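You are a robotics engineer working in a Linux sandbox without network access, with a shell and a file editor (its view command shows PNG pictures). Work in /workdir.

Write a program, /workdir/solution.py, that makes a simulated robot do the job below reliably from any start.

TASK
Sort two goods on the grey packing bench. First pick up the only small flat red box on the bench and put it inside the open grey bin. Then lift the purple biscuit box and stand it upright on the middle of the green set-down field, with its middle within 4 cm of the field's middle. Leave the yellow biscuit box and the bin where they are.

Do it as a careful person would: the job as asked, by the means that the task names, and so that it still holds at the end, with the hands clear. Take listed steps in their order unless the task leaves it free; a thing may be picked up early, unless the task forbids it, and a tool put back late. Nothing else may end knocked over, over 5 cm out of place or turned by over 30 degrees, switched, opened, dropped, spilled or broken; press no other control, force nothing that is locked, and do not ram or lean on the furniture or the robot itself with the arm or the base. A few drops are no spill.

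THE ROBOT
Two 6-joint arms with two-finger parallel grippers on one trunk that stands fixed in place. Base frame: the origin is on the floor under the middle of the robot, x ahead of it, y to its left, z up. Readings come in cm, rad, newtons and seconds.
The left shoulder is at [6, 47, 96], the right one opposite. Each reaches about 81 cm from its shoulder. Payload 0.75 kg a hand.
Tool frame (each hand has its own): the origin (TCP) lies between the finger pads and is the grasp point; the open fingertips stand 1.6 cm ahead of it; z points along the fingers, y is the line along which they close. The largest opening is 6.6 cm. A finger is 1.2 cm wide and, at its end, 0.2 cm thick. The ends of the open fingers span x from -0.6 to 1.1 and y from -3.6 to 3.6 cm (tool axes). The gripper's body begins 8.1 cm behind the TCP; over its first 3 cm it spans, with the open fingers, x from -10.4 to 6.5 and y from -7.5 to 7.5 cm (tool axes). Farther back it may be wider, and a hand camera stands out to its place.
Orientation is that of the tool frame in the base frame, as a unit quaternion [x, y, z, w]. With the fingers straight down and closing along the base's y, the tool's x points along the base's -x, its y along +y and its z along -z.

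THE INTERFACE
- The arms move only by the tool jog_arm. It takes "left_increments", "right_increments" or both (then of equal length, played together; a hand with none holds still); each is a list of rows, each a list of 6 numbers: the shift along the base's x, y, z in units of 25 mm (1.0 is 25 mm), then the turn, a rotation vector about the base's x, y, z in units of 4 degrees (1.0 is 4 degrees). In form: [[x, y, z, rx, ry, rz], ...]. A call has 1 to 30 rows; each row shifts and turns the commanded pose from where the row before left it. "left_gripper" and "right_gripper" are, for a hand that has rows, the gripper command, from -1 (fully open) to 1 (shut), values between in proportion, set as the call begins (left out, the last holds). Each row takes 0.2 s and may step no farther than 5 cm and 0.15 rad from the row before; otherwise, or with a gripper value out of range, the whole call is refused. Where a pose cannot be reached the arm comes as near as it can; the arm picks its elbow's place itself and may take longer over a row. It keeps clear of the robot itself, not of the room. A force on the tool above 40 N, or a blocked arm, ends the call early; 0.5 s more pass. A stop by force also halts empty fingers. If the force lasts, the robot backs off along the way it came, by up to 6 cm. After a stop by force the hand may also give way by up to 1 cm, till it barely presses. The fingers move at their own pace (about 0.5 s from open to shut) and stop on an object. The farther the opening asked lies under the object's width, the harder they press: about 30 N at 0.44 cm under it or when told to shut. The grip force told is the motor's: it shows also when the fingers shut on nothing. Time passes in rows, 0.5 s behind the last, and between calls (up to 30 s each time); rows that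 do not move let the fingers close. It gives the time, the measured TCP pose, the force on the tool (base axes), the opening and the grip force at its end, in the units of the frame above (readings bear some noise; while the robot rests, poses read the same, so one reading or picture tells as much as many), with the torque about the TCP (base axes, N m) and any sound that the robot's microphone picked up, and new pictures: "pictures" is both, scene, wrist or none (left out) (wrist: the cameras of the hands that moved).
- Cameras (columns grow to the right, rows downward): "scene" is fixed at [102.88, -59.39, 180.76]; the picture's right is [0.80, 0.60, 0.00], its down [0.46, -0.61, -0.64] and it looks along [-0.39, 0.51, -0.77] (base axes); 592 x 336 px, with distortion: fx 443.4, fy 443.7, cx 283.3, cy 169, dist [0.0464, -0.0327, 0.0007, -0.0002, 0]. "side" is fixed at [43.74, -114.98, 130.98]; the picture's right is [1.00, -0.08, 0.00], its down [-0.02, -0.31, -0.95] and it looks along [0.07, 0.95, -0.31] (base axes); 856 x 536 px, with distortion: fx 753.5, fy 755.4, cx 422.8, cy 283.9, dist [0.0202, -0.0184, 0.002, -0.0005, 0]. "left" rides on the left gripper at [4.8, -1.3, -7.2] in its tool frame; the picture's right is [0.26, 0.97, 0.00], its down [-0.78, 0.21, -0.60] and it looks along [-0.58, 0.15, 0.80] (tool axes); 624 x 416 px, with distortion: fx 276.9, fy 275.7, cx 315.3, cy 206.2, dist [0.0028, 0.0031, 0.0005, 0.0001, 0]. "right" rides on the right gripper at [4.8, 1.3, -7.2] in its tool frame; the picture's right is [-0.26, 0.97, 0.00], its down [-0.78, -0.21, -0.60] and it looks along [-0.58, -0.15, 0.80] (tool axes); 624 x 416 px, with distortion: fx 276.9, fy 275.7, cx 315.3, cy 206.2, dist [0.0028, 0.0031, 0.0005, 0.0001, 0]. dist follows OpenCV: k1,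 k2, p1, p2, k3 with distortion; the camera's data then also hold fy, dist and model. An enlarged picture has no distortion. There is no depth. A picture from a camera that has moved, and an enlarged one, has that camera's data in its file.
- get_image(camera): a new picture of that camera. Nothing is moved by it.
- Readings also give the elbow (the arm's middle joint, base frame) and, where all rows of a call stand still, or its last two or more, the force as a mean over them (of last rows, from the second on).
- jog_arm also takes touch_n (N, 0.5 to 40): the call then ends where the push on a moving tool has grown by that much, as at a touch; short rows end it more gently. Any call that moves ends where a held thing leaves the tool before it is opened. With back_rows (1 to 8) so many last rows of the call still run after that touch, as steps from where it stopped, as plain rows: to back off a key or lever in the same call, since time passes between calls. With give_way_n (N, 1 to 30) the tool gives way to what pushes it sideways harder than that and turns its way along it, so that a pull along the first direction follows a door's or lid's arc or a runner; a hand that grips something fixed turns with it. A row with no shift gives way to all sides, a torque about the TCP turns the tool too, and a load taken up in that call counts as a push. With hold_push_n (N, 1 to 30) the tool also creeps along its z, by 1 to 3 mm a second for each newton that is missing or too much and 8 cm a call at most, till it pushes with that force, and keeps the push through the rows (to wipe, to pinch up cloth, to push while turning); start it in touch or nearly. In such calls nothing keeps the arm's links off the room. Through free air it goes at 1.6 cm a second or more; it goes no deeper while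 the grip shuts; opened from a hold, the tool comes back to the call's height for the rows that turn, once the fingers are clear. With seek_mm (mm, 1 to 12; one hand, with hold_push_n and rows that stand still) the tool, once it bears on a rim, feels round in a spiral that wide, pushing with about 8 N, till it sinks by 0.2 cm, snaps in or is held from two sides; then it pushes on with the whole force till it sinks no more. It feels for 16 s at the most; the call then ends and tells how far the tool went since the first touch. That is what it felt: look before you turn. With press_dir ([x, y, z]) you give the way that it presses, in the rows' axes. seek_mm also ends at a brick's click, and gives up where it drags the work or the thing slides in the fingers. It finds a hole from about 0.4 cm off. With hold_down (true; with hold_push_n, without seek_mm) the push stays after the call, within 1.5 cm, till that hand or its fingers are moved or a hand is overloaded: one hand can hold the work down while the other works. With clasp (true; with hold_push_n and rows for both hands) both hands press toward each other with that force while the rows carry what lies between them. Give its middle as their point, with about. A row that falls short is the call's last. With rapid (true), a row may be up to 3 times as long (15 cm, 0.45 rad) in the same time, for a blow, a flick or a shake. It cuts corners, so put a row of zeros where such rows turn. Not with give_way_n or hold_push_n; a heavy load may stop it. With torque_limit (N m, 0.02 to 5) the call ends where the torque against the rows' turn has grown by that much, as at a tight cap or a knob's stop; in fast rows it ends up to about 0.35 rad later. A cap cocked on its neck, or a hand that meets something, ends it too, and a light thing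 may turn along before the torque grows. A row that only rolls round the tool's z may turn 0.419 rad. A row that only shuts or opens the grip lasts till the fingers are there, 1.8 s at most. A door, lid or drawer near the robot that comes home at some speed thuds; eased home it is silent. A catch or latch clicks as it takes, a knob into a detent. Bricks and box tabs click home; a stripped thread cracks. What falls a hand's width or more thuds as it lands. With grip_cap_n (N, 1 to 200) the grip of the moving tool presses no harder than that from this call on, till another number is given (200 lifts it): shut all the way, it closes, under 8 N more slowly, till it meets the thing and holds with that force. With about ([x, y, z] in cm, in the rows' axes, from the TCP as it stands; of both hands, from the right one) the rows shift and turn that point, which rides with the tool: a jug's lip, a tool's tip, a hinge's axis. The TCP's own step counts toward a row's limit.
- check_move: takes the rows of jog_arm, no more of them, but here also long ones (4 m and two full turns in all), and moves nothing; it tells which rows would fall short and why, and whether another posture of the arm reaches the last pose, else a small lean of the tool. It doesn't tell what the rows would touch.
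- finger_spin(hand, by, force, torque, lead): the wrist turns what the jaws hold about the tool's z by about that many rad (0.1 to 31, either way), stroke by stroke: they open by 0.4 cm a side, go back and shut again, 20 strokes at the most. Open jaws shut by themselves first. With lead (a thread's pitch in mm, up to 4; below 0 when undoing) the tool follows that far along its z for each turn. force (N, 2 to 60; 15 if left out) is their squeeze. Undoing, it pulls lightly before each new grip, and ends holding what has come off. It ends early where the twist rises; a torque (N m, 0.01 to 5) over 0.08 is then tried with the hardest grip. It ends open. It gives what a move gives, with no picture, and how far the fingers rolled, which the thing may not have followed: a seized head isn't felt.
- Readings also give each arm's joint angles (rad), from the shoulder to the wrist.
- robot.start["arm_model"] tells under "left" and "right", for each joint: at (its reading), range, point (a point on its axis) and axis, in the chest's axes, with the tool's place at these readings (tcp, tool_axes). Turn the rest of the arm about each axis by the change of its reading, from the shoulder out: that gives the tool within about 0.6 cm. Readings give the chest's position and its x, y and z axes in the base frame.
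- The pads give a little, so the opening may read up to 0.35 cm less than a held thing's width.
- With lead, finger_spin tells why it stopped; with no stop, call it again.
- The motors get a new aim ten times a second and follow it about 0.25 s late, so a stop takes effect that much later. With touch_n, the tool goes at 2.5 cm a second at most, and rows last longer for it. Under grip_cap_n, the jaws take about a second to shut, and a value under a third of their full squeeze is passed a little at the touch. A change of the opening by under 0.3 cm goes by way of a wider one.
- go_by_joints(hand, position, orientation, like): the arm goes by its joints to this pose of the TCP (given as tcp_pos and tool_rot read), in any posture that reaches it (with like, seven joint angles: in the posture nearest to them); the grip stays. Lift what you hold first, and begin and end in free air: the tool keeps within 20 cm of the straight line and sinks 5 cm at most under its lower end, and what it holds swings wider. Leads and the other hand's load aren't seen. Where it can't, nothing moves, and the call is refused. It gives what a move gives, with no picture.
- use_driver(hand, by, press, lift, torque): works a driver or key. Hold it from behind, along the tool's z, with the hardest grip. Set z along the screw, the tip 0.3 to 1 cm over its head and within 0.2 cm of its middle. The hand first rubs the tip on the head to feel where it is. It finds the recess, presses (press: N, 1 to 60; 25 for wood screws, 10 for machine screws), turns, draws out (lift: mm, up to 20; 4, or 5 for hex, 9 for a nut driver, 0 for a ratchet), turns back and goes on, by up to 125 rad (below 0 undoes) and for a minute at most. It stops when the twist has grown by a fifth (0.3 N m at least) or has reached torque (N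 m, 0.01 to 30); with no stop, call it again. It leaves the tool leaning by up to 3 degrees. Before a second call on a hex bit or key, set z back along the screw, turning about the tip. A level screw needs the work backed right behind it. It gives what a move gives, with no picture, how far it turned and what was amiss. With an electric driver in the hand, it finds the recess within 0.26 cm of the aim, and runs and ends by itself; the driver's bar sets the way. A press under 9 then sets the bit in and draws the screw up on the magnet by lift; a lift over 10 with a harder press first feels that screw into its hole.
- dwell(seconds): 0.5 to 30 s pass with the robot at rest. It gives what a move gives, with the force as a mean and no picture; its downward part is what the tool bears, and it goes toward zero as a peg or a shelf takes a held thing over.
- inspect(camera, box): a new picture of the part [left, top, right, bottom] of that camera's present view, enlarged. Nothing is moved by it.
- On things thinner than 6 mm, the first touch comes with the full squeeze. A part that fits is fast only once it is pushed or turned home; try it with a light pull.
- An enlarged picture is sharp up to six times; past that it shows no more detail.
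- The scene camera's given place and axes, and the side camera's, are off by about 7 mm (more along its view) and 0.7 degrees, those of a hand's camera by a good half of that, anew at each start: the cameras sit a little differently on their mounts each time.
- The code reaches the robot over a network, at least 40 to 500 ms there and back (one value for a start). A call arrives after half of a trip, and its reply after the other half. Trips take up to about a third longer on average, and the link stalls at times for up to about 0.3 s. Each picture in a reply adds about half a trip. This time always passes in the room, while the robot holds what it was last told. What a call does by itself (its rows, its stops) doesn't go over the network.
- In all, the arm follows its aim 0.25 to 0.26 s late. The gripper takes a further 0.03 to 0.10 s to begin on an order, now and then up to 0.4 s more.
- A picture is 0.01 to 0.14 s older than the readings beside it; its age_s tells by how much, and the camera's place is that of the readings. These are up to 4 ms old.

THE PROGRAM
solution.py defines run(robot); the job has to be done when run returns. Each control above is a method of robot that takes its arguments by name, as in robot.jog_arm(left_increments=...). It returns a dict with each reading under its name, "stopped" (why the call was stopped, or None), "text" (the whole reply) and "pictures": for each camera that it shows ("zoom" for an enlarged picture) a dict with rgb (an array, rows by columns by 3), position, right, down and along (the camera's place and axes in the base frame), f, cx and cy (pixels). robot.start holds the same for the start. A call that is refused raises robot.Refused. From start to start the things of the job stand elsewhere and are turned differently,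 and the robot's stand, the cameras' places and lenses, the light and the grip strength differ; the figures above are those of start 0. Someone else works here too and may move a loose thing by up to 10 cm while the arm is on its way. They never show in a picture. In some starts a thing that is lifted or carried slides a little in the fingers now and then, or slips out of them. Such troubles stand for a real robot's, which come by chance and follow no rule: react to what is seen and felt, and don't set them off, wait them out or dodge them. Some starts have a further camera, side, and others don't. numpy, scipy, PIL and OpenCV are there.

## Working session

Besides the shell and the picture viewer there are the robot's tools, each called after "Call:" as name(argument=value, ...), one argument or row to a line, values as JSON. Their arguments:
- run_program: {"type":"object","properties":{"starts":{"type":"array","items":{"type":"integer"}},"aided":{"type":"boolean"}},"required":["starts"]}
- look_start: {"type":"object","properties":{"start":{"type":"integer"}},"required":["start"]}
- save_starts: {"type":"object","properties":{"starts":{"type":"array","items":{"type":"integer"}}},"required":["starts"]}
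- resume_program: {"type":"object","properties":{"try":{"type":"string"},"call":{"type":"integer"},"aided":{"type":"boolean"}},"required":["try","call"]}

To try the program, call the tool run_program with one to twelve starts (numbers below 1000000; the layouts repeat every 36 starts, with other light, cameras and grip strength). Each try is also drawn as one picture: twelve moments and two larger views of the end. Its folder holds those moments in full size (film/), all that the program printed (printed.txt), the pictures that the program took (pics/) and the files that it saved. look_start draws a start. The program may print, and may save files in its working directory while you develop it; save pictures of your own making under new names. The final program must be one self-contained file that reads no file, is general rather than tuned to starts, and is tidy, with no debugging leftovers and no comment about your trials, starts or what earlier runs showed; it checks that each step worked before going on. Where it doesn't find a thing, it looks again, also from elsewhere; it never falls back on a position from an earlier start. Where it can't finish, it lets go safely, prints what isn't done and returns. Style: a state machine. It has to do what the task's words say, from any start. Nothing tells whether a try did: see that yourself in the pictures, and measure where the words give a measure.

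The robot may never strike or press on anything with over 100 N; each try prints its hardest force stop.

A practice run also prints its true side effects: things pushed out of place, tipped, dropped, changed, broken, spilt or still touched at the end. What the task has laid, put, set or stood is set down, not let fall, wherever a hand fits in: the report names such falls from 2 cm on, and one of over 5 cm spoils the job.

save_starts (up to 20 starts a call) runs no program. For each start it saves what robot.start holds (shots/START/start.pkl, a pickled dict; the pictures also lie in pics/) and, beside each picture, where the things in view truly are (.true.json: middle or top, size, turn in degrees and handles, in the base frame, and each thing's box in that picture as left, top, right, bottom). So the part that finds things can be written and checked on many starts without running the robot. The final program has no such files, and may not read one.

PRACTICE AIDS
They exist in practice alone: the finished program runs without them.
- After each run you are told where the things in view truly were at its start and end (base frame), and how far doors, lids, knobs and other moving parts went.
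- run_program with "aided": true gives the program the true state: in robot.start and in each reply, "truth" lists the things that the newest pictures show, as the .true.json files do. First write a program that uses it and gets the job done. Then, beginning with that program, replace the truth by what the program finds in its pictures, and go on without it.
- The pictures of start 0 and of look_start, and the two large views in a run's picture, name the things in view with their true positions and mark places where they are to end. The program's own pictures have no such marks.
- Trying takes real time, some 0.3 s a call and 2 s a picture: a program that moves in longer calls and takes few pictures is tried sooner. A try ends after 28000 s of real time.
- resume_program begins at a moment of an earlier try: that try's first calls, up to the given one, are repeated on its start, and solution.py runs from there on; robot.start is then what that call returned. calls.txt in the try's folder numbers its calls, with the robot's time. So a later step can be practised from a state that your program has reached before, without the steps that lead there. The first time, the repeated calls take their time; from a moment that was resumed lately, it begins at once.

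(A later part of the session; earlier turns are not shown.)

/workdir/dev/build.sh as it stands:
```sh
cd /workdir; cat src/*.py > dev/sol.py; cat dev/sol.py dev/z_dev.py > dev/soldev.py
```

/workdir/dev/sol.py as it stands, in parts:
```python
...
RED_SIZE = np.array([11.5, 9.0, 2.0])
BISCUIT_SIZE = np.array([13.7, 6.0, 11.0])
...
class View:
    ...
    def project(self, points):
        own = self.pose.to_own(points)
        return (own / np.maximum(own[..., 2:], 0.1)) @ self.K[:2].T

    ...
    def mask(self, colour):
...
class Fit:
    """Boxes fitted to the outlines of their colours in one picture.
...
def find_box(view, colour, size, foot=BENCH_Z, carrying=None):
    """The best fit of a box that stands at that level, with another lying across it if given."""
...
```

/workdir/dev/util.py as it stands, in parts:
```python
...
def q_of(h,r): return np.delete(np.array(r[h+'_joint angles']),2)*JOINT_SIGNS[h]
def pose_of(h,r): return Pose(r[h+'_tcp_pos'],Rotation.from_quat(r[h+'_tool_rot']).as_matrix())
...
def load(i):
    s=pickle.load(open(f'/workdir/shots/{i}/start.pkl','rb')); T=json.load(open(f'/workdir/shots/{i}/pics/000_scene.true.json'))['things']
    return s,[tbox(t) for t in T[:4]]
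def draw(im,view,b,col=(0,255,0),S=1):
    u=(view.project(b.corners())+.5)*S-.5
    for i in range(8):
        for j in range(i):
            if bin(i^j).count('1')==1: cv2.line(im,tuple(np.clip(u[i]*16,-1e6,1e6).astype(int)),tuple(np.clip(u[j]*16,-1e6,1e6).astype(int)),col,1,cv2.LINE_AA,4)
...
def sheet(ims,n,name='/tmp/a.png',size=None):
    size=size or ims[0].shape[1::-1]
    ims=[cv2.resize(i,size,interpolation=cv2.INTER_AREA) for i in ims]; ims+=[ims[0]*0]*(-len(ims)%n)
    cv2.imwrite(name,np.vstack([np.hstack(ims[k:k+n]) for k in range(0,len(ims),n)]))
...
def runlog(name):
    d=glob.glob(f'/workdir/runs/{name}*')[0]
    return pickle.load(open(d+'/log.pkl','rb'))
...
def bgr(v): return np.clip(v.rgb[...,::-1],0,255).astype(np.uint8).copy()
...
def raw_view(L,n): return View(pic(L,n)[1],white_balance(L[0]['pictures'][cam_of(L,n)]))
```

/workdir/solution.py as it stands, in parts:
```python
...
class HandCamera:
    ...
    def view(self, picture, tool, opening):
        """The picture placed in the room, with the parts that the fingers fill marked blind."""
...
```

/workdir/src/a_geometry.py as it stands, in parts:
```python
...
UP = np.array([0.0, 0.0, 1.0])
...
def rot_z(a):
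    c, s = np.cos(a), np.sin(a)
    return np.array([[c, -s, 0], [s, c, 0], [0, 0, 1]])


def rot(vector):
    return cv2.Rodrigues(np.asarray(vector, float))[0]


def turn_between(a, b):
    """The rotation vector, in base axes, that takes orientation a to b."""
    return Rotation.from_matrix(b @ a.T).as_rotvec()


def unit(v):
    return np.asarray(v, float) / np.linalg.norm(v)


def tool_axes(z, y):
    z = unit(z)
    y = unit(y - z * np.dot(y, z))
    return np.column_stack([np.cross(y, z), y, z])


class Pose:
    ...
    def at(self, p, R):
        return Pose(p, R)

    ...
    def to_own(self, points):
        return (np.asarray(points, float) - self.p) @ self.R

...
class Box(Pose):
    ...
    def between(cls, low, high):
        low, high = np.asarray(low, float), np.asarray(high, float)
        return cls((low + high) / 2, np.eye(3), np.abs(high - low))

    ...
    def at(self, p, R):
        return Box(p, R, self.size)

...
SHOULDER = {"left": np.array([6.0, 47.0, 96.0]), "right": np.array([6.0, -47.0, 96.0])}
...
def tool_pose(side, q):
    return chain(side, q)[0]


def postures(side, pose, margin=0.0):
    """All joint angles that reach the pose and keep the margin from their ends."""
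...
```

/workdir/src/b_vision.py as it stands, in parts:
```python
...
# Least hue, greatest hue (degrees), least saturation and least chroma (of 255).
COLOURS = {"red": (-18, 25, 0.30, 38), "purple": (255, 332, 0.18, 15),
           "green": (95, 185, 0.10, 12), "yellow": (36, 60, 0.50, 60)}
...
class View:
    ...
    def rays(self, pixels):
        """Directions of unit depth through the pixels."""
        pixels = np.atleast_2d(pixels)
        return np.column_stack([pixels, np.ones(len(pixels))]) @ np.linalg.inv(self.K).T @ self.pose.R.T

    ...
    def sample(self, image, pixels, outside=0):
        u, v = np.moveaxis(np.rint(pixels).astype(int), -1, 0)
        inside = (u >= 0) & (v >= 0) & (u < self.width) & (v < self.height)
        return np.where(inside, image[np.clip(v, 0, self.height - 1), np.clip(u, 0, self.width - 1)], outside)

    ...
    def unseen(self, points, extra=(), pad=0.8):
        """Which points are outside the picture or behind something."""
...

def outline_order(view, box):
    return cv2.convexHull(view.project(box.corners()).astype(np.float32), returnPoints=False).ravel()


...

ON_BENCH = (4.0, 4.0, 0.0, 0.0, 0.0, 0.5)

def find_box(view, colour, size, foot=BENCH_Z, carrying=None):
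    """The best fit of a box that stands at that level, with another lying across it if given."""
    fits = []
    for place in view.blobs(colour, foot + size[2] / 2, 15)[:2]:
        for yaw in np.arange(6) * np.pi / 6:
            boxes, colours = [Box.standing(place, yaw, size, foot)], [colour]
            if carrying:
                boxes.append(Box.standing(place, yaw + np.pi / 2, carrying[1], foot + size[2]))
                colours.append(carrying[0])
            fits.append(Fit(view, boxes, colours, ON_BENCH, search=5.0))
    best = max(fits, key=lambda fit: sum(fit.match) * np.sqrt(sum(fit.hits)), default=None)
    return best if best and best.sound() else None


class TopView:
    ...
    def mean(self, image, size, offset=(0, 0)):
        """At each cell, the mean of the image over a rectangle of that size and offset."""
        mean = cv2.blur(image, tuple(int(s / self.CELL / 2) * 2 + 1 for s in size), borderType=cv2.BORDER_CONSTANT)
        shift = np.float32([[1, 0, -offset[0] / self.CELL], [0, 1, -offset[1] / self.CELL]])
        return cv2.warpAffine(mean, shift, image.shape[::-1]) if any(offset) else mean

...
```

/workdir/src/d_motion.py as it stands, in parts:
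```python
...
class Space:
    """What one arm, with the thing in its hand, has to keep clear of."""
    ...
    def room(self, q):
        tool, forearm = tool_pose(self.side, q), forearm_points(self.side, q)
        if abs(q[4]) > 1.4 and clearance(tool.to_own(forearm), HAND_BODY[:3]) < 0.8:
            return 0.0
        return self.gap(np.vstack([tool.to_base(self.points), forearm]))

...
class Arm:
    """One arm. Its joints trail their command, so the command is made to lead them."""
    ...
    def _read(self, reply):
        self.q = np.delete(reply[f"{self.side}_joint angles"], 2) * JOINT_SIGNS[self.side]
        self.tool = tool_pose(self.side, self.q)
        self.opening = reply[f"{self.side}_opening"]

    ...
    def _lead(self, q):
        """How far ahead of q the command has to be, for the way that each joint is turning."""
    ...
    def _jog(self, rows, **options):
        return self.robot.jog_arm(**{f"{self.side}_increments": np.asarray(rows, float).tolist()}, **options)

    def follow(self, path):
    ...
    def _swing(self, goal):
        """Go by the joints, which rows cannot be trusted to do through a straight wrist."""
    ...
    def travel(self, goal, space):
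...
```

View /tmp/a.png

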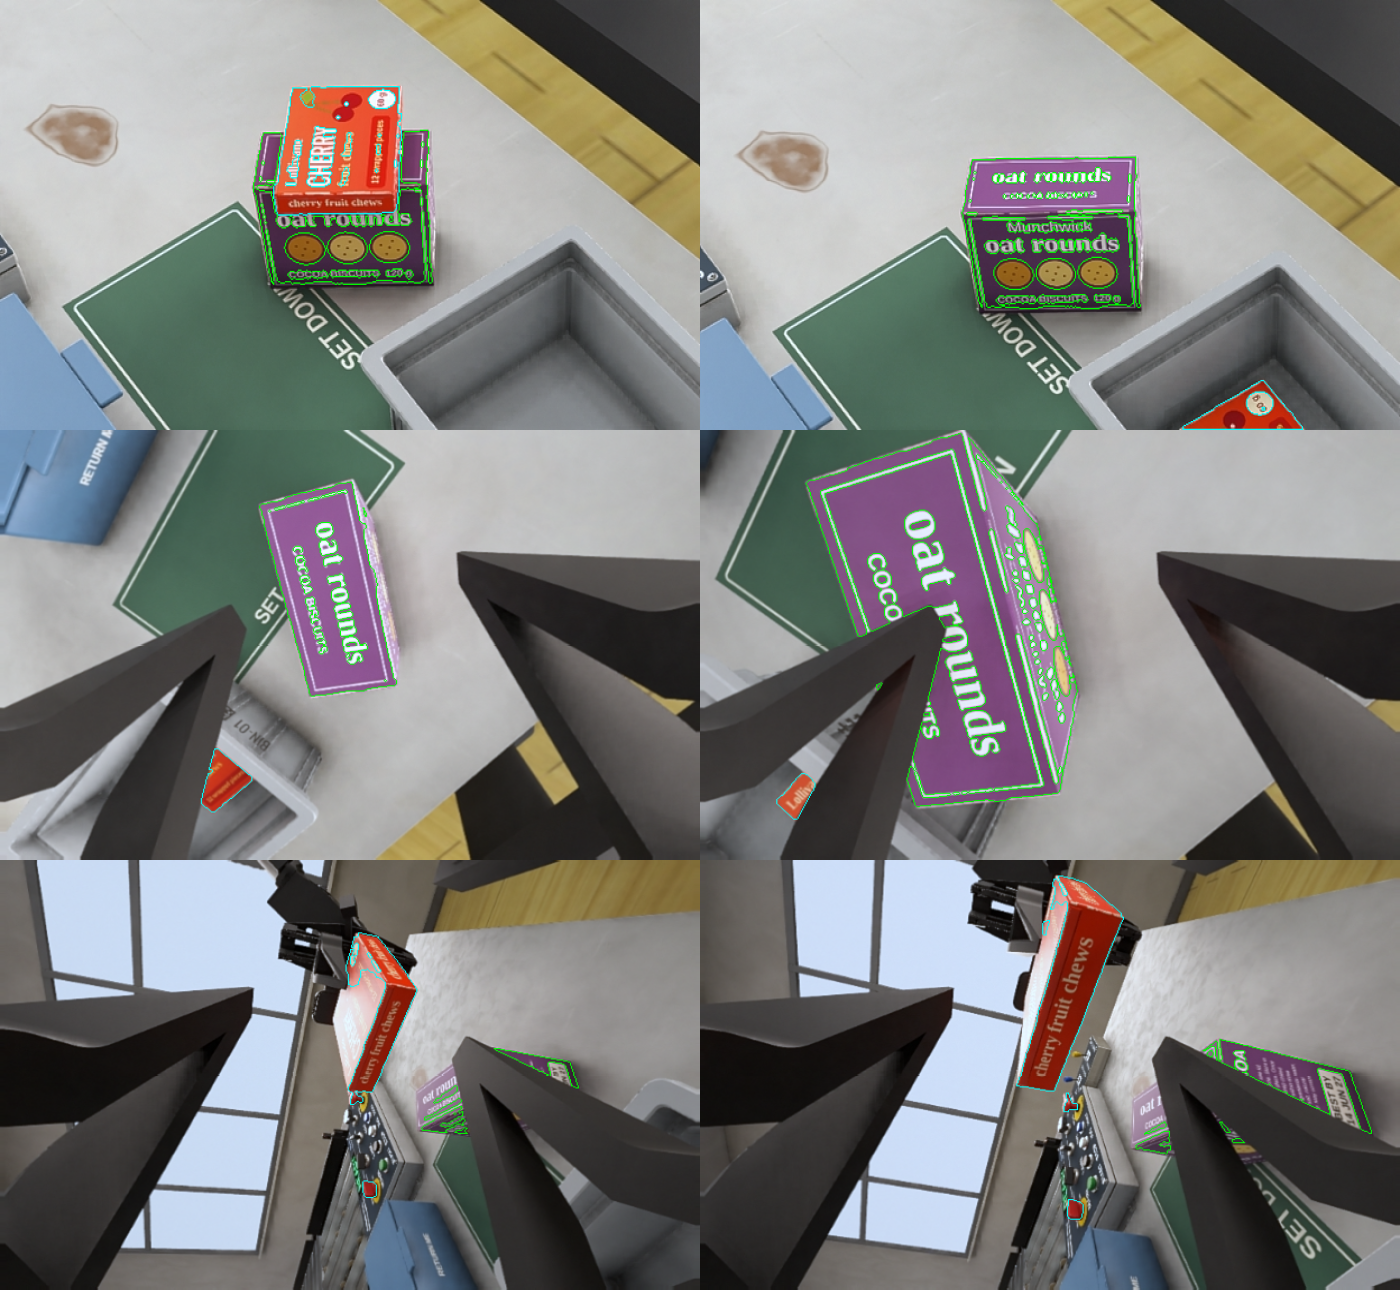

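```bash
cd /workdir/dev && cat > /tmp/s.py <<'E'
import sys; sys.path.insert(0,'/workdir/dev')
from util import *
import sol
L=runlog('009')
ims=[]
Fit.sound=lambda s,*a:True
for n,c in ((6,('red',RED_SIZE)),(84,None)):
    v=raw_view(L,n); f=find_box(v,'purple',BISCUIT_SIZE,carrying=c); print(f.match,f.hits,f.box.p,np.degrees(f.box.yaw),f.pixel)
    u=v.project(f.box.p).astype(int); S=3
    im=cv2.resize(bgr(v),None,fx=S,fy=S,interpolation=cv2.INTER_NEAREST); m=cv2.resize(v.mask('purple').astype(np.uint8)*255,None,fx=S,fy=S,interpolation=cv2.INTER_NEAREST)
    m=np.dstack([m]*3)
    for I in (im,m):
        for b in f.boxes: draw(I,v,b,(0,255,0),S)
        ims.append(I[(u[1]-100)*S:(u[1]+80)*S,(u[0]-100)*S:(u[0]+100)*S])
sheet(ims,2)
E
python /tmp/s.py
```

```text
[0.51, 0.9069767441860465] [51, 78] [ 47.00539748 -21.52092711  82.        ] 142.5674634350104 0.09619080145056545
[0.47413793103448276] [55] [ 47.11982399 -21.44918323  82.        ] 144.32194618736892 0.09866152376710707
```

View /tmp/a.png

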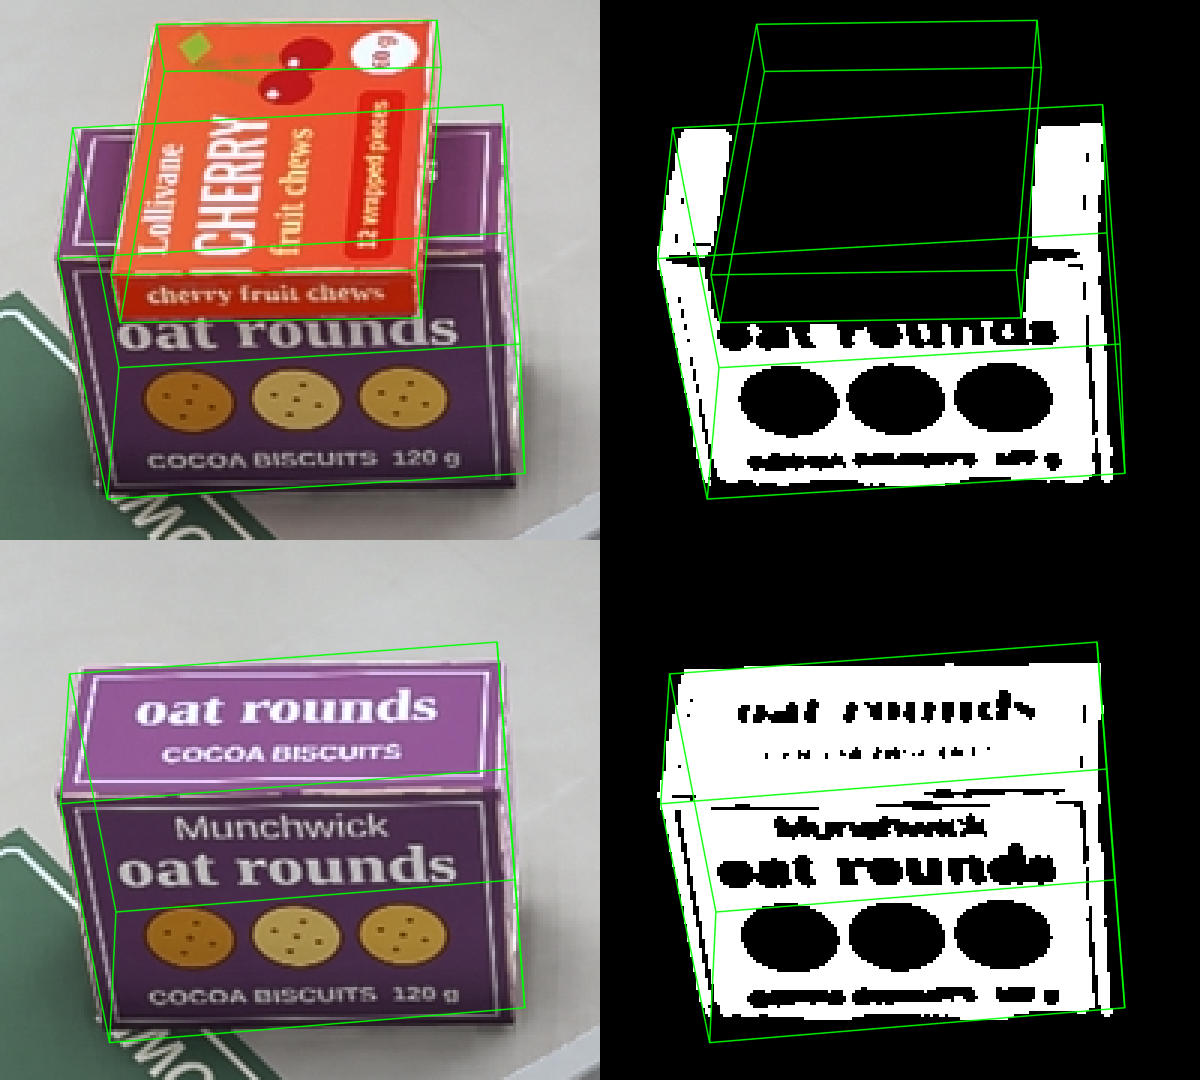

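```bash
cd /workdir && python - <<'E'
s=open('src/b_vision.py').read()
a=s.index('def outline_order'); b=s.index('ON_BENCH =')
s=s[:a]+'''class Outline:
    """Where a box's colour is found to end in a picture, near the box's expected outline.

    A face seen at a glancing angle may be white with glare, so the colour may end anywhere on it.
    """

    def __init__(self, view, box, colour, reach, others):
        self.view = view
        corners = box.corners()
        pixels, eye = view.project(corners).astype(np.float32), box.to_own(view.pose.p)
        self.hull = cv2.convexHull(pixels, returnPoints=False).ravel()
        self.faces = []
        for axis in np.eye(3) * np.sign(eye):
            if unit(eye - axis * box.size / 2) @ axis > 0.4:
                own = np.flatnonzero(Box.SIGNS @ axis > 0)
                self.faces.append(own[cv2.convexHull(pixels[own], returnPoints=False).ravel()])
        self.faces = self.faces or [self.hull]

        run, normal = self._edges(pixels[self.hull])
        counts = np.clip(np.linalg.norm(run, axis=1) / 3, 1, 22).astype(int)
        points = np.vstack([a + (b - a) * ((np.arange(n) + 0.5) / n)[:, None]
                            for a, b, n in zip(corners[self.hull], corners[np.roll(self.hull, -1)], counts)])
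        normal = np.repeat(normal, counts, axis=0)
        starts, depth = view.project(points), view.depth(points)
        inward = reach + 1.5 * np.clip(self._outside(pixels, self.faces, starts), 0, 80)
        steps = np.arange(int(reach), -int(inward.max()) - 1, -1)
        lines = view.sample(view.mask(colour), starts[:, None] + steps[:, None] * normal[:, None], False)
        first = (lines & (steps >= -inward[:, None])).argmax(1)
        ends = starts + (steps[first] + 0.5)[:, None] * normal
        beyond = view.pose.p + view.rays(ends + 2 * normal) * depth[:, None]
        good = (first > 0) & ~view.unseen(beyond, others) & (depth > 1)
        self.ends, self.tested = ends[good], int((good | ~view.unseen(points, others)).sum())

    @staticmethod
    def _edges(loop):
        run = np.roll(loop, -1, 0) - loop
        return run, run[:, ::-1] * [1, -1] / (np.linalg.norm(run, axis=1, keepdims=True) + 1e-9)

    def _outside(self, corners, loops, pixels):
        normals = [self._edges(corners[loop])[1] for loop in loops]
        return np.min([(pixels @ normal.T - (corners[loop] * normal).sum(1)).max(1)
                       for loop, normal in zip(loops, normals)], axis=0)

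    def errors(self, box, inset):
        """By how many pixels each end lies outside the box's outline or, below 0, inside it."""
        corners = self.view.project(box.corners())
        return (np.maximum(self._outside(corners, [self.hull], self.ends) + inset, 0)
                + np.minimum(self._outside(corners, self.faces, self.ends) + inset, 0))


class Fit:
    """Boxes fitted to the outlines of their colours in one picture.

    The boxes move as one within `spread` (three shifts, three turns, in base axes), and each
    but the first also slides and turns on its support within `own_spread`. The colour ends
    a little inside the worn edges; that inset is fitted too.
    """

    def __init__(self, view, boxes, colours, spread, own_spread=(1.5, 1.5, 0.15), search=3.0):
        self.view, self.start, self.colours = view, boxes, colours
        self.pixel = max(view.depth(boxes[0].p), 5.0) / view.K[0, 0]
        self.sigma = np.concatenate([spread] + [own_spread] * (len(boxes) - 1) + [[0.8]]) + 1e-6
        self.x = np.zeros(len(self.sigma))
        for share in (1.0, 1.0, 0.7, 0.45, 0.3, 0.2, 0.12, 0.08):
            reach = max(share * search / self.pixel, 4.0)
            outlines = self._trace(reach)
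            for _ in range(2):
                self._improve(outlines, max(reach / 4, 1.5))
        self.boxes = self._placed(self.x)
        self.box = self.boxes[0]
        self._judge()

    def _placed(self, x):
        turn, pivot = rot(x[3:6]), self.start[0].p
        group = Pose(pivot + x[:3] - turn @ pivot, turn)
        own = np.concatenate([np.zeros(3), x[6:-1]]).reshape(-1, 3)
        return [group @ box.at(box.p + [dx, dy, 0], rot_z(yaw) @ box.R)
                for box, (dx, dy, yaw) in zip(self.start, own)]

    def _trace(self, reach):
        boxes = self._placed(self.x)
        return [Outline(self.view, box, colour, reach, [b for b in boxes if b is not box])
                for box, colour in zip(boxes, self.colours)]

    def _errors(self, x, outlines):
        return [outline.errors(box, x[-1] + 0.05 / self.pixel) for box, outline in zip(self._placed(x), outlines)]

    def _improve(self, outlines, scale):
        errors, *nudged = (np.concatenate(self._errors(self.x + step, outlines))
                           for step in [0, *np.diag(self.sigma) * 1e-3])
        slopes = (np.column_stack(nudged) - errors[:, None]) * 1e3
        weights = 1 / (1 + (errors / scale) ** 2) / (3 * scale) ** 2
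        normal = slopes.T @ (slopes * weights[:, None]) + np.eye(len(self.x))
        self.x = self.x - self.sigma * np.linalg.solve(normal, slopes.T @ (errors * weights) + self.x / self.sigma)

    def _judge(self):
        """`match`: the share of each visible outline that is there; `hits`: how much that is."""
        tolerance = max(1.8, 0.16 / self.pixel)
        outlines = self._trace(3 * tolerance)
        self.hits = [int((np.abs(errors) < tolerance).sum()) for errors in self._errors(self.x, outlines)]
        self.match = [hits / max(outline.tested, 1) for hits, outline in zip(self.hits, outlines)]
        self.score = np.dot(self.match, np.sqrt(self.hits))

    def sound(self, match=0.6, hits=14):
        return min(self.match) >= match and min(self.hits) >= hits


'''+s[b:]
s=s.replace("key=lambda fit: sum(fit.match) * np.sqrt(sum(fit.hits))","key=lambda fit: fit.score")
s=s.replace('"purple": (255, 332, 0.18, 15)','"purple": (255, 335, 0.13, 13)')
open('src/b_vision.py','w').write(s)
E
sh dev/build.sh
cat > /tmp/s.py <<'E'
import sys; sys.path.insert(0,'/workdir/dev')
from util import *
L=runlog('009')
for n,c in ((6,('red',RED_SIZE)),(84,None),(109,None),(8,('red',RED_SIZE)),(86,None)):
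    v=raw_view(L,n); t=time.time(); f=find_box(v,'purple',BISCUIT_SIZE,carrying=c); print(n,f and (f.match,f.hits,[(b.p.round(2),np.degrees(b.yaw).round(1)) for b in f.boxes],f.pixel,f.x[-1]),time.time()-t)
E
python /tmp/s.py
cat src/a_geometry.py src/d_motion.py > solution.py; cat >> solution.py <<'E'
import pickle
def run(robot):
    out=[]
    for side,pose in (('right',Pose([45,-20,97],tool_axes([0.35,0.3,-0.85],np.array([-0.6,0.8,0])))),('left',Pose([40,5,101],tool_axes([0.5,-0.8,0],UP)))):
        a=Arm(robot,side); q=min(postures(side,pose,0.1),key=lambda q:np.abs(q-a.q).sum())
        sp=Space(side,[Box.between([10,-150,60],[150,150,89])]); a.travel(q,sp)
        def cmd(aim,n=1,tag=''):
            rows=[];p=tool_pose(side,a.aim)
            for x in np.linspace(a.aim,aim,n+1)[1:]:
                p2=tool_pose(side,x); rows.append(np.r_[(p2.p-p.p)/2.5,np.degrees(turn_between(p.R,p2.R))/4]); p=p2
            a.aim=aim; r=a._jog(rows); a._read(r); out.append((side,tag,n,aim.copy(),a.q.copy(),r[side+'_tcp_pos'],r[side+'_ft_force']))
        for sg in (-1,1):
            cmd(a.aim+sg*np.array([.02,.06,.05,.03,.03,.03]),8,'pre')
            for d,k in ((.002,8),(.005,4),(.012,3)):
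                for _ in range(k): cmd(a.aim+sg*d,1,'s%d'%(d*1000*sg))
            cmd(a.aim,3,'wait')
            for _ in range(2): cmd(a.aim+sg*.012,4,'slow')
        for _ in range(14): cmd(a.aim-.004,1,'rev')
        for _ in range(14): cmd(a.aim+.004,1,'rev+')
        a.travel(np.array([0.8*np.sign(SHOULDER[side][1]),-0.45,1.75,0,1.75,0]),sp)
    pickle.dump(out,open('log.pkl','wb'))
E
```

```text
6 ([0.9306930693069307, 0.9186046511627907], [94, 79], [(array([ 47.06, -21.44,  82.  ]), np.float64(137.9)), (array([ 47.31, -21.14,  88.5 ]), np.float64(-130.6))], np.float64(0.09616721211653939), np.float64(-0.01638546927947702)) 1.1488745212554932
84 ([0.9137931034482759], [106], [(array([ 47.13, -21.44,  82.  ]), np.float64(138.1))], np.float64(0.09861017611440219), np.float64(0.6570958264159312)) 0.40960216522216797
109 ([0.7931034482758621], [92], [(array([ 46.52, -15.7 ,  82.  ]), np.float64(138.9))], np.float64(0.09969515000453433), np.float64(0.5854115524087935)) 0.5882697105407715
8 None 1.5497126579284668
86 ([1.0], [132], [(array([ 48.23, -20.68,  82.  ]), np.float64(138.8))], np.float64(0.051132695593034745), np.float64(0.257587648240132)) 0.5567367076873779
```

Call:
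run_program(
  starts=[1],
  aided=true,
)

```text
start 1: the program ran to its end; ended at 138 s after 137 calls; force stops 0; side effects: none; picture: runs/010_start1/film.png
truly, at the start (base frame, cm): small red box middle [47.1, -20.8, 88.5], turned -131.0 degrees; grey order bin middle [47.9, 9.3, 81.2], turned 175.0 degrees; biscuit box middle [47.1, -20.8, 82.0], turned 139.0 degrees; green set-down field top [59.5, -18.0, 76.5], turned -90.0 degrees
truly, at the end (base frame, cm): small red box middle [47.1, -20.8, 88.5], turned -131.0 degrees; grey order bin middle [47.9, 9.3, 81.2], turned 175.0 degrees; biscuit box middle [47.1, -20.8, 82.0], turned 139.0 degrees; green set-down field top [59.5, -18.0, 76.5], turned -90.0 degrees
truly, parts that move: shipping box lid turns from 0 (shut) to 112 (open) degrees: -0 at the start, -0 to -0 on the way, -0 at the end; start button slides from 0 (shut) to 5 (open) mm: -0 at the start, -0 to -0 on the way, -0 at the end; stop button slides from 0 (shut) to 5 (open) mm: -0 at the start, -0 to -0 on the way, -0 at the end; main switch turns from 0 (shut) to 90 (open) degrees: 90 at the start, 90 to 90 on the way, 90 at the end; jog button slides from 0 (shut) to 5 (open) mm: -0 at the start, -0 to -0 on the way, -0 at the end
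```

```bash
cd /workdir/dev && cat > /tmp/s.py <<'E'
import pickle,numpy as np
D=pickle.load(open('/workdir/runs/010_start1/log.pkl','rb'))
last=None
for side,tag,n,aim,q,p,F in D:
    if last is None or last[0]!=side: print(side,q); last=(side,q)
    if side=='right' or not tag.startswith('rev'): print('%-5s lag'%tag,' '.join('%4d'%x for x in np.rint((aim-q)*1000)),' | dq',' '.join('%3d'%x for x in np.rint((q-last[1])*1000)))
    last=(side,q)
E
python /tmp/s.py
```

```text
right [ 0.552  0.096  1.763  0.091  0.7   -0.178]
pre   lag    4  -28  -17  -24   -9   18  | dq   0   0   0   0   0   0
s-2   lag    2  -30  -14  -21   -9   18  | dq   0   0  -5  -5  -2  -2
s-2   lag    4  -30  -14  -26  -11   23  | dq  -4  -2  -2   3   0  -7
s-2   lag    5  -29  -14  -26  -10   29  | dq  -3  -3  -2  -2  -3  -8
s-2   lag    3  -31  -13  -25  -10   22  | dq   0   0  -3  -3  -2   5
s-2   lag    7  -29  -13  -34  -12   31  | dq  -6  -4  -2   7   0 -11
s-2   lag    5  -31  -13  -31   -9   29  | dq   0   0  -2  -5  -5   0
s-2   lag    3  -28  -12  -19   -5   16  | dq   0  -5  -3 -14  -6  11
s-2   lag    4  -30  -14  -24   -7   25  | dq  -3   0   0   3   0 -11
s-5   lag    3  -32  -10  -29  -12   21  | dq  -4  -3  -9   0   0  -1
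s-5   lag    3  -30  -13  -29  -10   23  | dq  -5  -7  -2  -5  -7  -7
s-5   lag    3  -31  -15  -29   -8   27  | dq  -5  -4  -3  -5  -7  -9
s-5   lag    3  -29  -14  -28   -8   22  | dq  -5  -7  -6  -6  -5   0
s-12  lag    7  -29  -12  -30   -8   28  | dq -16 -12 -14 -10 -12 -18
s-12  lag    7  -27  -17  -35  -10   30  | dq -12 -14  -7  -7 -10 -14
s-12  lag    6  -30  -12  -38  -15   35  | dq -11  -9 -17  -9  -7 -17
wait  lag    8  -30  -10  -38  -13   35  | dq  -2   0  -2   0  -2   0
slow  lag    6  -32  -10  -40  -11   40  | dq -10 -10 -12 -10 -14 -17
slow  lag    3  -33  -10  -34  -12   30  | dq  -9 -11 -12 -18 -11  -2
pre   lag    9    6    9  -23   -7   24  | dq  14  21  31  19  25  36
s2    lag    7    8    4  -35   -5   36  | dq   4   0   7  14   0 -10
s2    lag    9    8    1  -33   -3   36  | dq   0   2   5   0   0   2
s2    lag   11    8    3  -33   -3   37  | dq   0   2   0   2   2   1
s2    lag   12    9   -1  -33   -1   37  | dq   1   1   6   2   0   2
s2    lag   12    7    1  -33    1   35  | dq   2   4   0   2   0   4
s2    lag   10    9   -2  -31    3   34  | dq   4   0   5   0   0   3
s2    lag    9    8    0  -29   -7   31  | dq   3   3   0   0  12   5
s2    lag    9   10    2  -25   -5   29  | dq   2   0   0  -2   0   4
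s5    lag    9    9    4  -25   -5   29  | dq   5   6   3   5   5   5
s5    lag    7    9    0  -22    0   22  | dq   7   5   9   2   0  12
s5    lag    5   11   -2  -17    2   16  | dq   7   3   7   0   3  11
s5    lag    6   10   -1  -19    3   18  | dq   4   6   4   7   4   3
s12   lag    8   14   -3  -21    5   30  | dq  10   8  14  14  10   0
s12   lag    9   13   -5  -26    6   33  | dq  11  13  14  17  11   9
s12   lag    7   11   -3  -25    4   24  | dq  14  14  10  11  14  21
wait  lag    6   10   -3  -20    1   19  | dq   1   1   0  -5   3   5
slow  lag    7   11   -3  -16    0   20  | dq  11  11  12   8  13  11
slow  lag    7   11   -2  -16    4   20  | dq  12  12  11  12   8  12
rev   lag    3    7   -6  -24   -2   18  | dq   0   0   0   4   2  -2
rev   lag    3    3  -10  -24   -6   19  | dq  -4   0   0  -4   0  -5
rev   lag    2   -1  -12  -21   -8   15  | dq  -3   0  -2  -7  -2   0
rev   lag    0   -5  -12  -20  -12   13  | dq  -2   0  -4  -5   0  -2
rev   lag    3   -9  -13  -24   -8   19  | dq  -7   0  -3   0  -8 -10
rev   lag    2  -13  -13  -28  -10   22  | dq  -3   0  -4   0  -2  -7
rev   lag    3  -17  -16  -29   -3   25  | dq  -5   0  -1  -3 -11  -7
rev   lag    1  -21  -14  -26   -6   25  | dq  -2   0  -6  -7  -1  -4
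rev   lag   -1  -25  -15  -19   -1   16  | dq  -2   0  -3 -11  -9   5
rev   lag    2  -29  -12  -25   -7   22  | dq  -7   0  -7   2   2 -10
rev   lag    1  -28  -14  -27   -9   23  | dq  -3  -5  -2  -2  -2  -5
rev   lag    3  -30  -10  -31  -11   24  | dq  -6  -2  -8   0  -2  -5
rev   lag    0  -29  -12  -23  -12   24  | dq  -1  -5  -2 -12  -3  -4
rev   lag    0  -27  -16  -22   -3   18  | dq  -4  -6   0  -5 -13   2
rev+  lag    6  -22  -10  -23   -1   26  | dq  -2  -1  -2   5   2  -4
rev+  lag   10  -18   -6  -28    1   30  | dq   0   0   0   9   2   0
rev+  lag    8  -14   -2  -24   -4   25  | dq   6   0   0   0   9   9
rev+  lag    7  -10    0  -20    0   24  | dq   5   0   2   0   0   5
rev+  lag    9   -6    2  -21   -1   24  | dq   2   0   2   5   5   4
rev+  lag   10   -2   -6  -22    3   28  | dq   3   0  12   5   0   0
rev+  lag    9    2   -4  -24    4   29  | dq   5   0   2   6   3   3
rev+  lag    7    6   -5  -20    4   26  | dq   6   0   5   0   4   7
rev+  lag   10   10   -1  -24   -4   30  | dq   1   0   0   8  12   0
rev+  lag    8    7   -2  -20   -4   29  | dq   6   7   5   0   4   5
rev+  lag    5   11   -3  -16    0   15  | dq   7   0   5   0   0  18
rev+  lag    6   12   -3  -16    1   17  | dq   3   3   4   4   3   2
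rev+  lag    7   12   -2  -13    1   20  | dq   3   4   3   1   4   1
rev+  lag    9   13   -5  -22    4   22  | dq   2   3   7  13   1   2
left [-0.824  0.188  2.07  -2.868  0.749 -1.822]
pre   lag  -11   -6    4  -50   64   43  | dq   0   0   0   0   0   0
s-2   lag  -10   -7    4  -49   64   41  | dq  -3  -1  -2  -3  -2   0
s-2   lag  -10   -5    4  -49   67   39  | dq  -2  -4  -2  -2  -5   0
s-2   lag   -8   -7    3  -46   65   37  | dq  -4   0  -1  -5   0   0
s-2   lag  -10   -6    3  -48   67   35  | dq   0  -3  -2   0  -4   0
s-2   lag   -9   -8    3  -41   65   33  | dq  -3   0  -2  -9   0   0
s-2   lag  -11   -6    3  -50   64   43  | dq   0  -4  -2   7  -1 -12
s-2   lag  -11   -5    2  -49   64   40  | dq  -2  -3  -1  -3  -2   1
s-2   lag  -10   -5    2  -42   64   38  | dq  -3  -2  -2  -9  -2   0
s-5   lag  -11   -5    2  -49   62   45  | dq  -4  -5  -5   2  -3 -12
s-5   lag   -9   -6    1  -45   64   35  | dq  -7  -4  -4  -9  -7   5
s-5   lag  -11   -8    1  -47   61   40  | dq  -3  -3  -5  -3  -2 -10
s-5   lag  -11   -9    3  -52   61   44  | dq  -5  -4  -7   0  -5  -9
s-12  lag  -12   -9    1  -48   56   34  | dq -11 -12 -10 -16  -7  -2
s-12  lag  -14   -7    2  -55   62   41  | dq -10 -14 -13  -5 -18 -19
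s-12  lag  -13  -12    4  -56   55   41  | dq -13  -7 -14 -11  -5 -12
wait  lag  -13  -10    5  -54   57   41  | dq   0  -2  -1  -2  -2   0
slow  lag  -13  -12    6  -56   62   43  | dq -12 -10 -13 -10 -17 -14
slow  lag  -15  -13    6  -59   61   52  | dq -10 -11 -12  -9 -11 -21
pre   lag   -9   22   21  -52   63   45  | dq  14  25  35  23  28  37
s2    lag   -8   22   19  -53   61   47  | dq   1   2   4   3   4   0
s2    lag   -8   21   21  -55   60   49  | dq   2   3   0   4   3   0
s2    lag   -6   23   20  -41   62   37  | dq   0   0   3 -12   0  14
s2    lag   -4   23   18  -40   62   39  | dq   0   2   4   1   2   0
s2    lag   -6   22   20  -45   61   41  | dq   4   3   0   7   3   0
s2    lag   -5   24   19  -45   61   43  | dq   1   0   3   2   2   0
s2    lag   -5   20   21  -45   56   45  | dq   2   6   0   2   7   0
s2    lag   -7   22   18  -41   60   37  | dq   4   0   5  -2  -2  10
s5    lag   -7   26   21  -52   65   49  | dq   5   1   2  16   0  -7
s5    lag   -2   25   22  -43   68   40  | dq   0   6   4  -4   2  14
s5    lag   -7   25   22  -54   71   45  | dq  10   5   5  16   2   0
s5    lag   -4   25   18  -40   66   38  | dq   2   5   9  -9  10  12
s12   lag   -4   28   17  -44   67   43  | dq  12   9  13  16  11   7
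s12   lag   -6   30   18  -53   70   49  | dq  14  10  11  21   9   6
s12   lag   -3   30   16  -37   72   40  | dq   9  12  14  -4  10  21
wait  lag   -5   30   14  -41   70   40  | dq   2   0   2   4   2   0
slow  lag   -3   29   16  -43   61   44  | dq  10  13  10  14  21   8
slow  lag   -5   33   16  -50   68   45  | dq  14   8  12  19   5  11
```

```bash
cd /workdir/dev && cat > /tmp/s.py <<'E'
import sys; sys.path.insert(0,'/workdir/dev')
from util import *
np.set_printoptions(precision=3,suppress=True)
D=pickle.load(open('/workdir/runs/010_start1/log.pkl','rb'))
s,T=load(1)
for side in ('right','left'):
    print(side,'start',s[side+'_tcp_pos'],s[side+'_tool_rot'],s[side+'_joint angles'], 'fk-read',tool_pose(side,q_of(side,s)).p-s[side+'_tcp_pos'],turn_between(pose_of(side,s).R,tool_pose(side,q_of(side,s)).R))
    res={}
    for sg in ('-','+'):
        E=[np.r_[tool_pose(side,aim).p-p,np.degrees(turn_between(tool_pose(side,q).R,tool_pose(side,aim).R))] for h,tag,n,aim,q,p,F in D if h==side and tag[0]=='s' and tag[1]!='l' and (tag[1]=='-')==(sg=='-')]
        print(sg,np.mean(E,0),'sd of diffs/1.41',np.diff(E,axis=0).std(0)/1.41)
E
python /tmp/s.py
```

```text
right start [33.24, -25.44, 109.46] [0.0, 1.0, -0.003, -0.003] [0.67, -0.028, 0.0, 1.489, -0.002, 1.689, 0.668] fk-read [ 0.033 -0.003 -0.017] [-0.001 -0.001  0.002]
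- [ 0.249 -0.027  2.073  0.902 -2.85  -0.559] sd of diffs/1.41 [0.051 0.043 0.074 0.096 0.16  0.126]
+ [ 0.031  0.131 -0.537 -0.634  0.351 -0.473] sd of diffs/1.41 [0.042 0.041 0.063 0.077 0.151 0.103]
left start [28.52, 5.34, 104.42] [0.001, 1.0, 0.007, -0.004] [1.075, 0.429, 0.0, 1.021, 0.0, 1.707, 1.073] fk-read [ 0.014 -0.004  0.002] [-0.    -0.001 -0.   ]
- [-0.243  0.053  1.657 -3.452 -2.335  0.619] sd of diffs/1.41 [0.029 0.034 0.044 0.11  0.12  0.105]
+ [ 0.044  0.102 -0.808 -1.229 -0.813  0.853] sd of diffs/1.41 [0.043 0.037 0.071 0.122 0.077 0.167]
```

```bash
cd /workdir && cat src/a_geometry.py src/d_motion.py > solution.py; cat >> solution.py <<'E'
import pickle
def run(robot):
    out=[]; np.set_printoptions(precision=2,suppress=True,linewidth=200); rng=np.random.default_rng(1); f=open('t.txt','w')
    for side in ('left','right'):
        a=Arm(robot,side); sg=np.sign(SHOULDER[side][1]); rest=np.array([0.8*sg,-0.45,1.75,0,1.75,0])
        sp=Space(side,[Box.between([10,-150,60],[150,150,91])])
        def rep(tag):
            a.extra[:]=0; lag=a.aim-a.q; F=robot.dwell(seconds=0.5)[side+'_ft_force']
            out.append((side,tag,a.q.copy(),a.aim.copy(),a.way.copy(),F))
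            print(side[0],tag,a.q,'res',np.rint((lag-a._lead(a.q))*1000).astype(int),''.join('-+'[w] for w in a.way),'|F| %.0f'%np.linalg.norm(F),file=f)
        a._swing(a.q+[0,-0.1,0,0,0,0]); rep('gbj')
        a.travel(rest,sp); rep('rows')
        n=0
        while n<9:
            q=np.array([-sg*rng.uniform(0.3,1.0),rng.uniform(-0.4,1.0),rng.uniform(0.75,2.3),rng.uniform(-2.5,2.5),rng.uniform(0.5,1.5),rng.uniform(-2.5,2.5)])
            if sp.room(q)<5 or tool_pose(side,q).p[2]>118: continue
            n+=1; a.travel(q,sp); rep('rows')
            a.follow(list(np.linspace(a.q,a.q+0.03*(1-2*a.way),4)[1:])); rep(' rev')
        a.travel(rest,sp); rep('rows')
        a._swing(a.q+0.05); rep('gbj')
    f.close(); pickle.dump(out,open('log.pkl','wb'))
E
```

```text
(no output)
```

Call:
run_program(
  starts=[3],
  aided=true,
)

```text
start 3: the program ran to its end; ended at 205 s after 96 calls; force stops 0; side effects: none; picture: runs/011_start3/film.png
truly, at the start (base frame, cm): small red box middle [48.0, -2.4, 88.5], turned -81.0 degrees; grey order bin middle [49.9, 22.5, 81.2], turned 27.0 degrees; biscuit box middle [48.0, -2.4, 82.0], turned -171.0 degrees; green set-down field top [59.5, -23.0, 76.5], turned -90.0 degrees
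truly, at the end (base frame, cm): small red box middle [48.0, -2.4, 88.5], turned -81.0 degrees; grey order bin middle [49.9, 22.5, 81.2], turned 27.0 degrees; biscuit box middle [48.0, -2.4, 82.0], turned -171.0 degrees; green set-down field top [59.5, -23.0, 76.5], turned -90.0 degrees
truly, parts that move: shipping box lid turns from 0 (shut) to 112 (open) degrees: -0 at the start, -0 to -0 on the way, -0 at the end; start button slides from 0 (shut) to 5 (open) mm: -0 at the start, -0 to -0 on the way, -0 at the end; stop button slides from 0 (shut) to 5 (open) mm: -0 at the start, -0 to -0 on the way, -0 at the end; main switch turns from 0 (shut) to 90 (open) degrees: 90 at the start, 90 to 90 on the way, 90 at the end; jog button slides from 0 (shut) to 5 (open) mm: -0 at the start, -0 to -0 on the way, -0 at the end; lane selector turns from -60 (shut) to 60 (open) degrees: -60 at the start, -60 to -60 on the way, -60 at the end
```

```bash
cat /workdir/runs/011*/t.txt
```

```text
l gbj [-1.05  0.15  1.2  -0.    1.7  -1.05] res [-4  0 -4  0 -2 -2] +-++++ |F| 15
l rows [ 0.79 -0.45  1.75  0.01  1.75 -0.  ] res [ 8 -1 -1 -5 -4  2] +-++++ |F| 13
l rows [-0.45 -0.04  1.92 -1.1   0.98  2.41] res [  5   2 -10   0   9  -3] -++--+ |F| 4
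l  rev [-0.42 -0.07  1.89 -1.06  1.    2.38] res [ 4  0 -1 -5  6 -4] +--++- |F| 9
l rows [-0.37  0.49  1.32  1.13  1.16 -0.34] res [-2 -1 12  9 -6 -7] ++-++- |F| 10
l  rev [-0.41  0.46  1.36  1.1   1.13 -0.31] res [ 3  3 -5  3 -1 -1] --+--+ |F| 19
l rows [-0.55  0.67  0.78 -0.27  0.88 -0.11] res [ -1   0  13  -1 -11  -3] -+---+ |F| 25
l  rev [-0.52  0.63  0.81 -0.23  0.92 -0.14] res [-1  3 -4 -1 -2 -1] +-+++- |F| 26
l rows [-0.39 -0.09  1.63 -0.56  1.28  0.52] res [ 5  4 -7 -6  7  4] +-+-++ |F| 15
l  rev [-0.42 -0.07  1.6  -0.53  1.25  0.49] res [-2  3 -2  0  2 -2] -+-+-- |F| 14
l rows [-0.32 -0.14  1.8   0.35  0.66  2.26] res [-1  6 -7  2  1 -2] +-++-+ |F| 14
l  rev [-0.36 -0.12  1.77  0.32  0.69  2.23] res [ 3  4  1  0 -3  1] -+--+- |F| 13
l rows [-0.5  -0.26  1.9   0.75  1.11 -2.33] res [ 2  1 -4  1 -1  2] --+++- |F| 14
l  rev [-0.47 -0.24  1.87  0.72  1.07 -2.3 ] res [ 1  2 -1  3  3  0] ++---+ |F| 12
l rows [-0.6   0.56  0.99 -0.56  0.51 -2.09] res [ 3  4 -3 -7  7  0] -+---+ |F| 20
l  rev [-0.57  0.52  1.03 -0.53  0.55 -2.12] res [ 0  3 -3 -4 -3  0] +-+++- |F| 21
l rows [-0.44 -0.06  1.52  0.11  0.98  0.2 ] res [ 0  2 -4 -2  0  2] +-++++ |F| 16
l  rev [-0.47 -0.03  1.49  0.07  0.95  0.18] res [-2 -1  5  8  0 -4] -+---- |F| 14
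l rows [-0.45  0.68  1.19  2.06  1.02 -0.99] res [ 0  6 -4  5 -1  4] ++-++- |F| 19
l  rev [-0.48  0.65  1.22  2.02  0.98 -0.95] res [ 3  0  0 12  3 -8] --+--+ |F| 18
l rows [ 0.8  -0.45  1.76  0.    1.75 -0.  ] res [ 4 -1 -6 -3  1  2] +-+-++ |F| 12
l gbj [ 0.84 -0.4   1.81  0.05  1.8   0.05] res [ 1  1 -2 -1  3 -3] ++++++ |F| 4
r gbj [0.9  0.13 1.33 0.   1.61 0.89] res [-3 -2 -5 -3 -3 -2] +-++++ |F| 16
r rows [-0.8  -0.45  1.75 -0.    1.75  0.  ] res [-2 -5 -1  2 -1 -2] --+-+- |F| 11
r rows [ 0.43  0.28  1.32  0.61  1.   -2.31] res [-6 -2 15  4 -2 -2] ++-+-- |F| 11
r  rev [ 0.4   0.25  1.35  0.58  1.03 -2.28] res [ 0  0 -5  5  0 -2] --+-++ |F| 13
r rows [0.41 0.22 1.44 0.67 0.88 0.87] res [ -3   3 -12  -6   3   9] +-++-+ |F| 18
r  rev [0.39 0.24 1.41 0.64 0.91 0.83] res [-1  3 -1 -1  0  5] -+--+- |F| 15
r rows [ 0.45  0.09  1.6  -0.36  0.62  2.33] res [-4  4 -5 -1  0  1] +-+--+ |F| 13
r  rev [ 0.42  0.12  1.57 -0.34  0.65  2.3 ] res [-2  6  1  4 -1 -4] -+-++- |F| 15
r rows [ 0.44  0.27  1.35  0.57  0.75 -2.  ] res [-5  3  2  0 -2  0] ++-++- |F| 18
r  rev [ 0.41  0.23  1.38  0.54  0.72 -1.97] res [-1  1 -6  1  1  2] --+--+ |F| 20
r rows [ 0.76 -0.01  1.86 -1.41  0.82  0.2 ] res [-5  2 -4 -9 -2  8] +-+-++ |F| 16
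r  rev [ 0.73  0.01  1.83 -1.38  0.8   0.17] res [-4  4  0 -2 -9  2] -+-+-- |F| 14
r rows [ 0.36 -0.11  2.29  1.14  1.36 -2.26] res [-4  7 -1  2  6  6] -+-++- |F| 10
r  rev [ 0.4  -0.14  2.33  1.11  1.33 -2.23] res [-5  0 -9  3  9  1] +-+--+ |F| 14
r rows [0.78 0.21 1.4  1.03 0.81 0.07] res [-5  7 -3  6  2 -3] ++---+ |F| 16
r  rev [0.76 0.17 1.44 1.06 0.83 0.04] res [-5  4 -8  6  5 -2] --+++- |F| 19
r rows [ 0.69  0.88  0.77 -1.68  1.22 -0.53] res [  0  13 -13 -12  -2  -3] -+--+- |F| 23
r  rev [ 0.72  0.85  0.82 -1.64  1.19 -0.48] res [ -3   5 -21  -5  -2 -12] +-++-+ |F| 23
r rows [ 0.86  0.54  1.41 -2.37  0.67  1.25] res [-3  4 -9 -2  3  1] +-+--+ |F| 21
r  rev [ 0.83  0.57  1.38 -2.33  0.69  1.2 ] res [ -2   4   5 -15   4  15] -+-++- |F| 15
r rows [-0.8  -0.45  1.76 -0.    1.75  0.  ] res [-1  0 -8  2  1  0] --+++- |F| 13
r gbj [-0.75 -0.4   1.81  0.05  1.8   0.05] res [ 1  1  0 -3  0  1] ++++++ |F| 4
```

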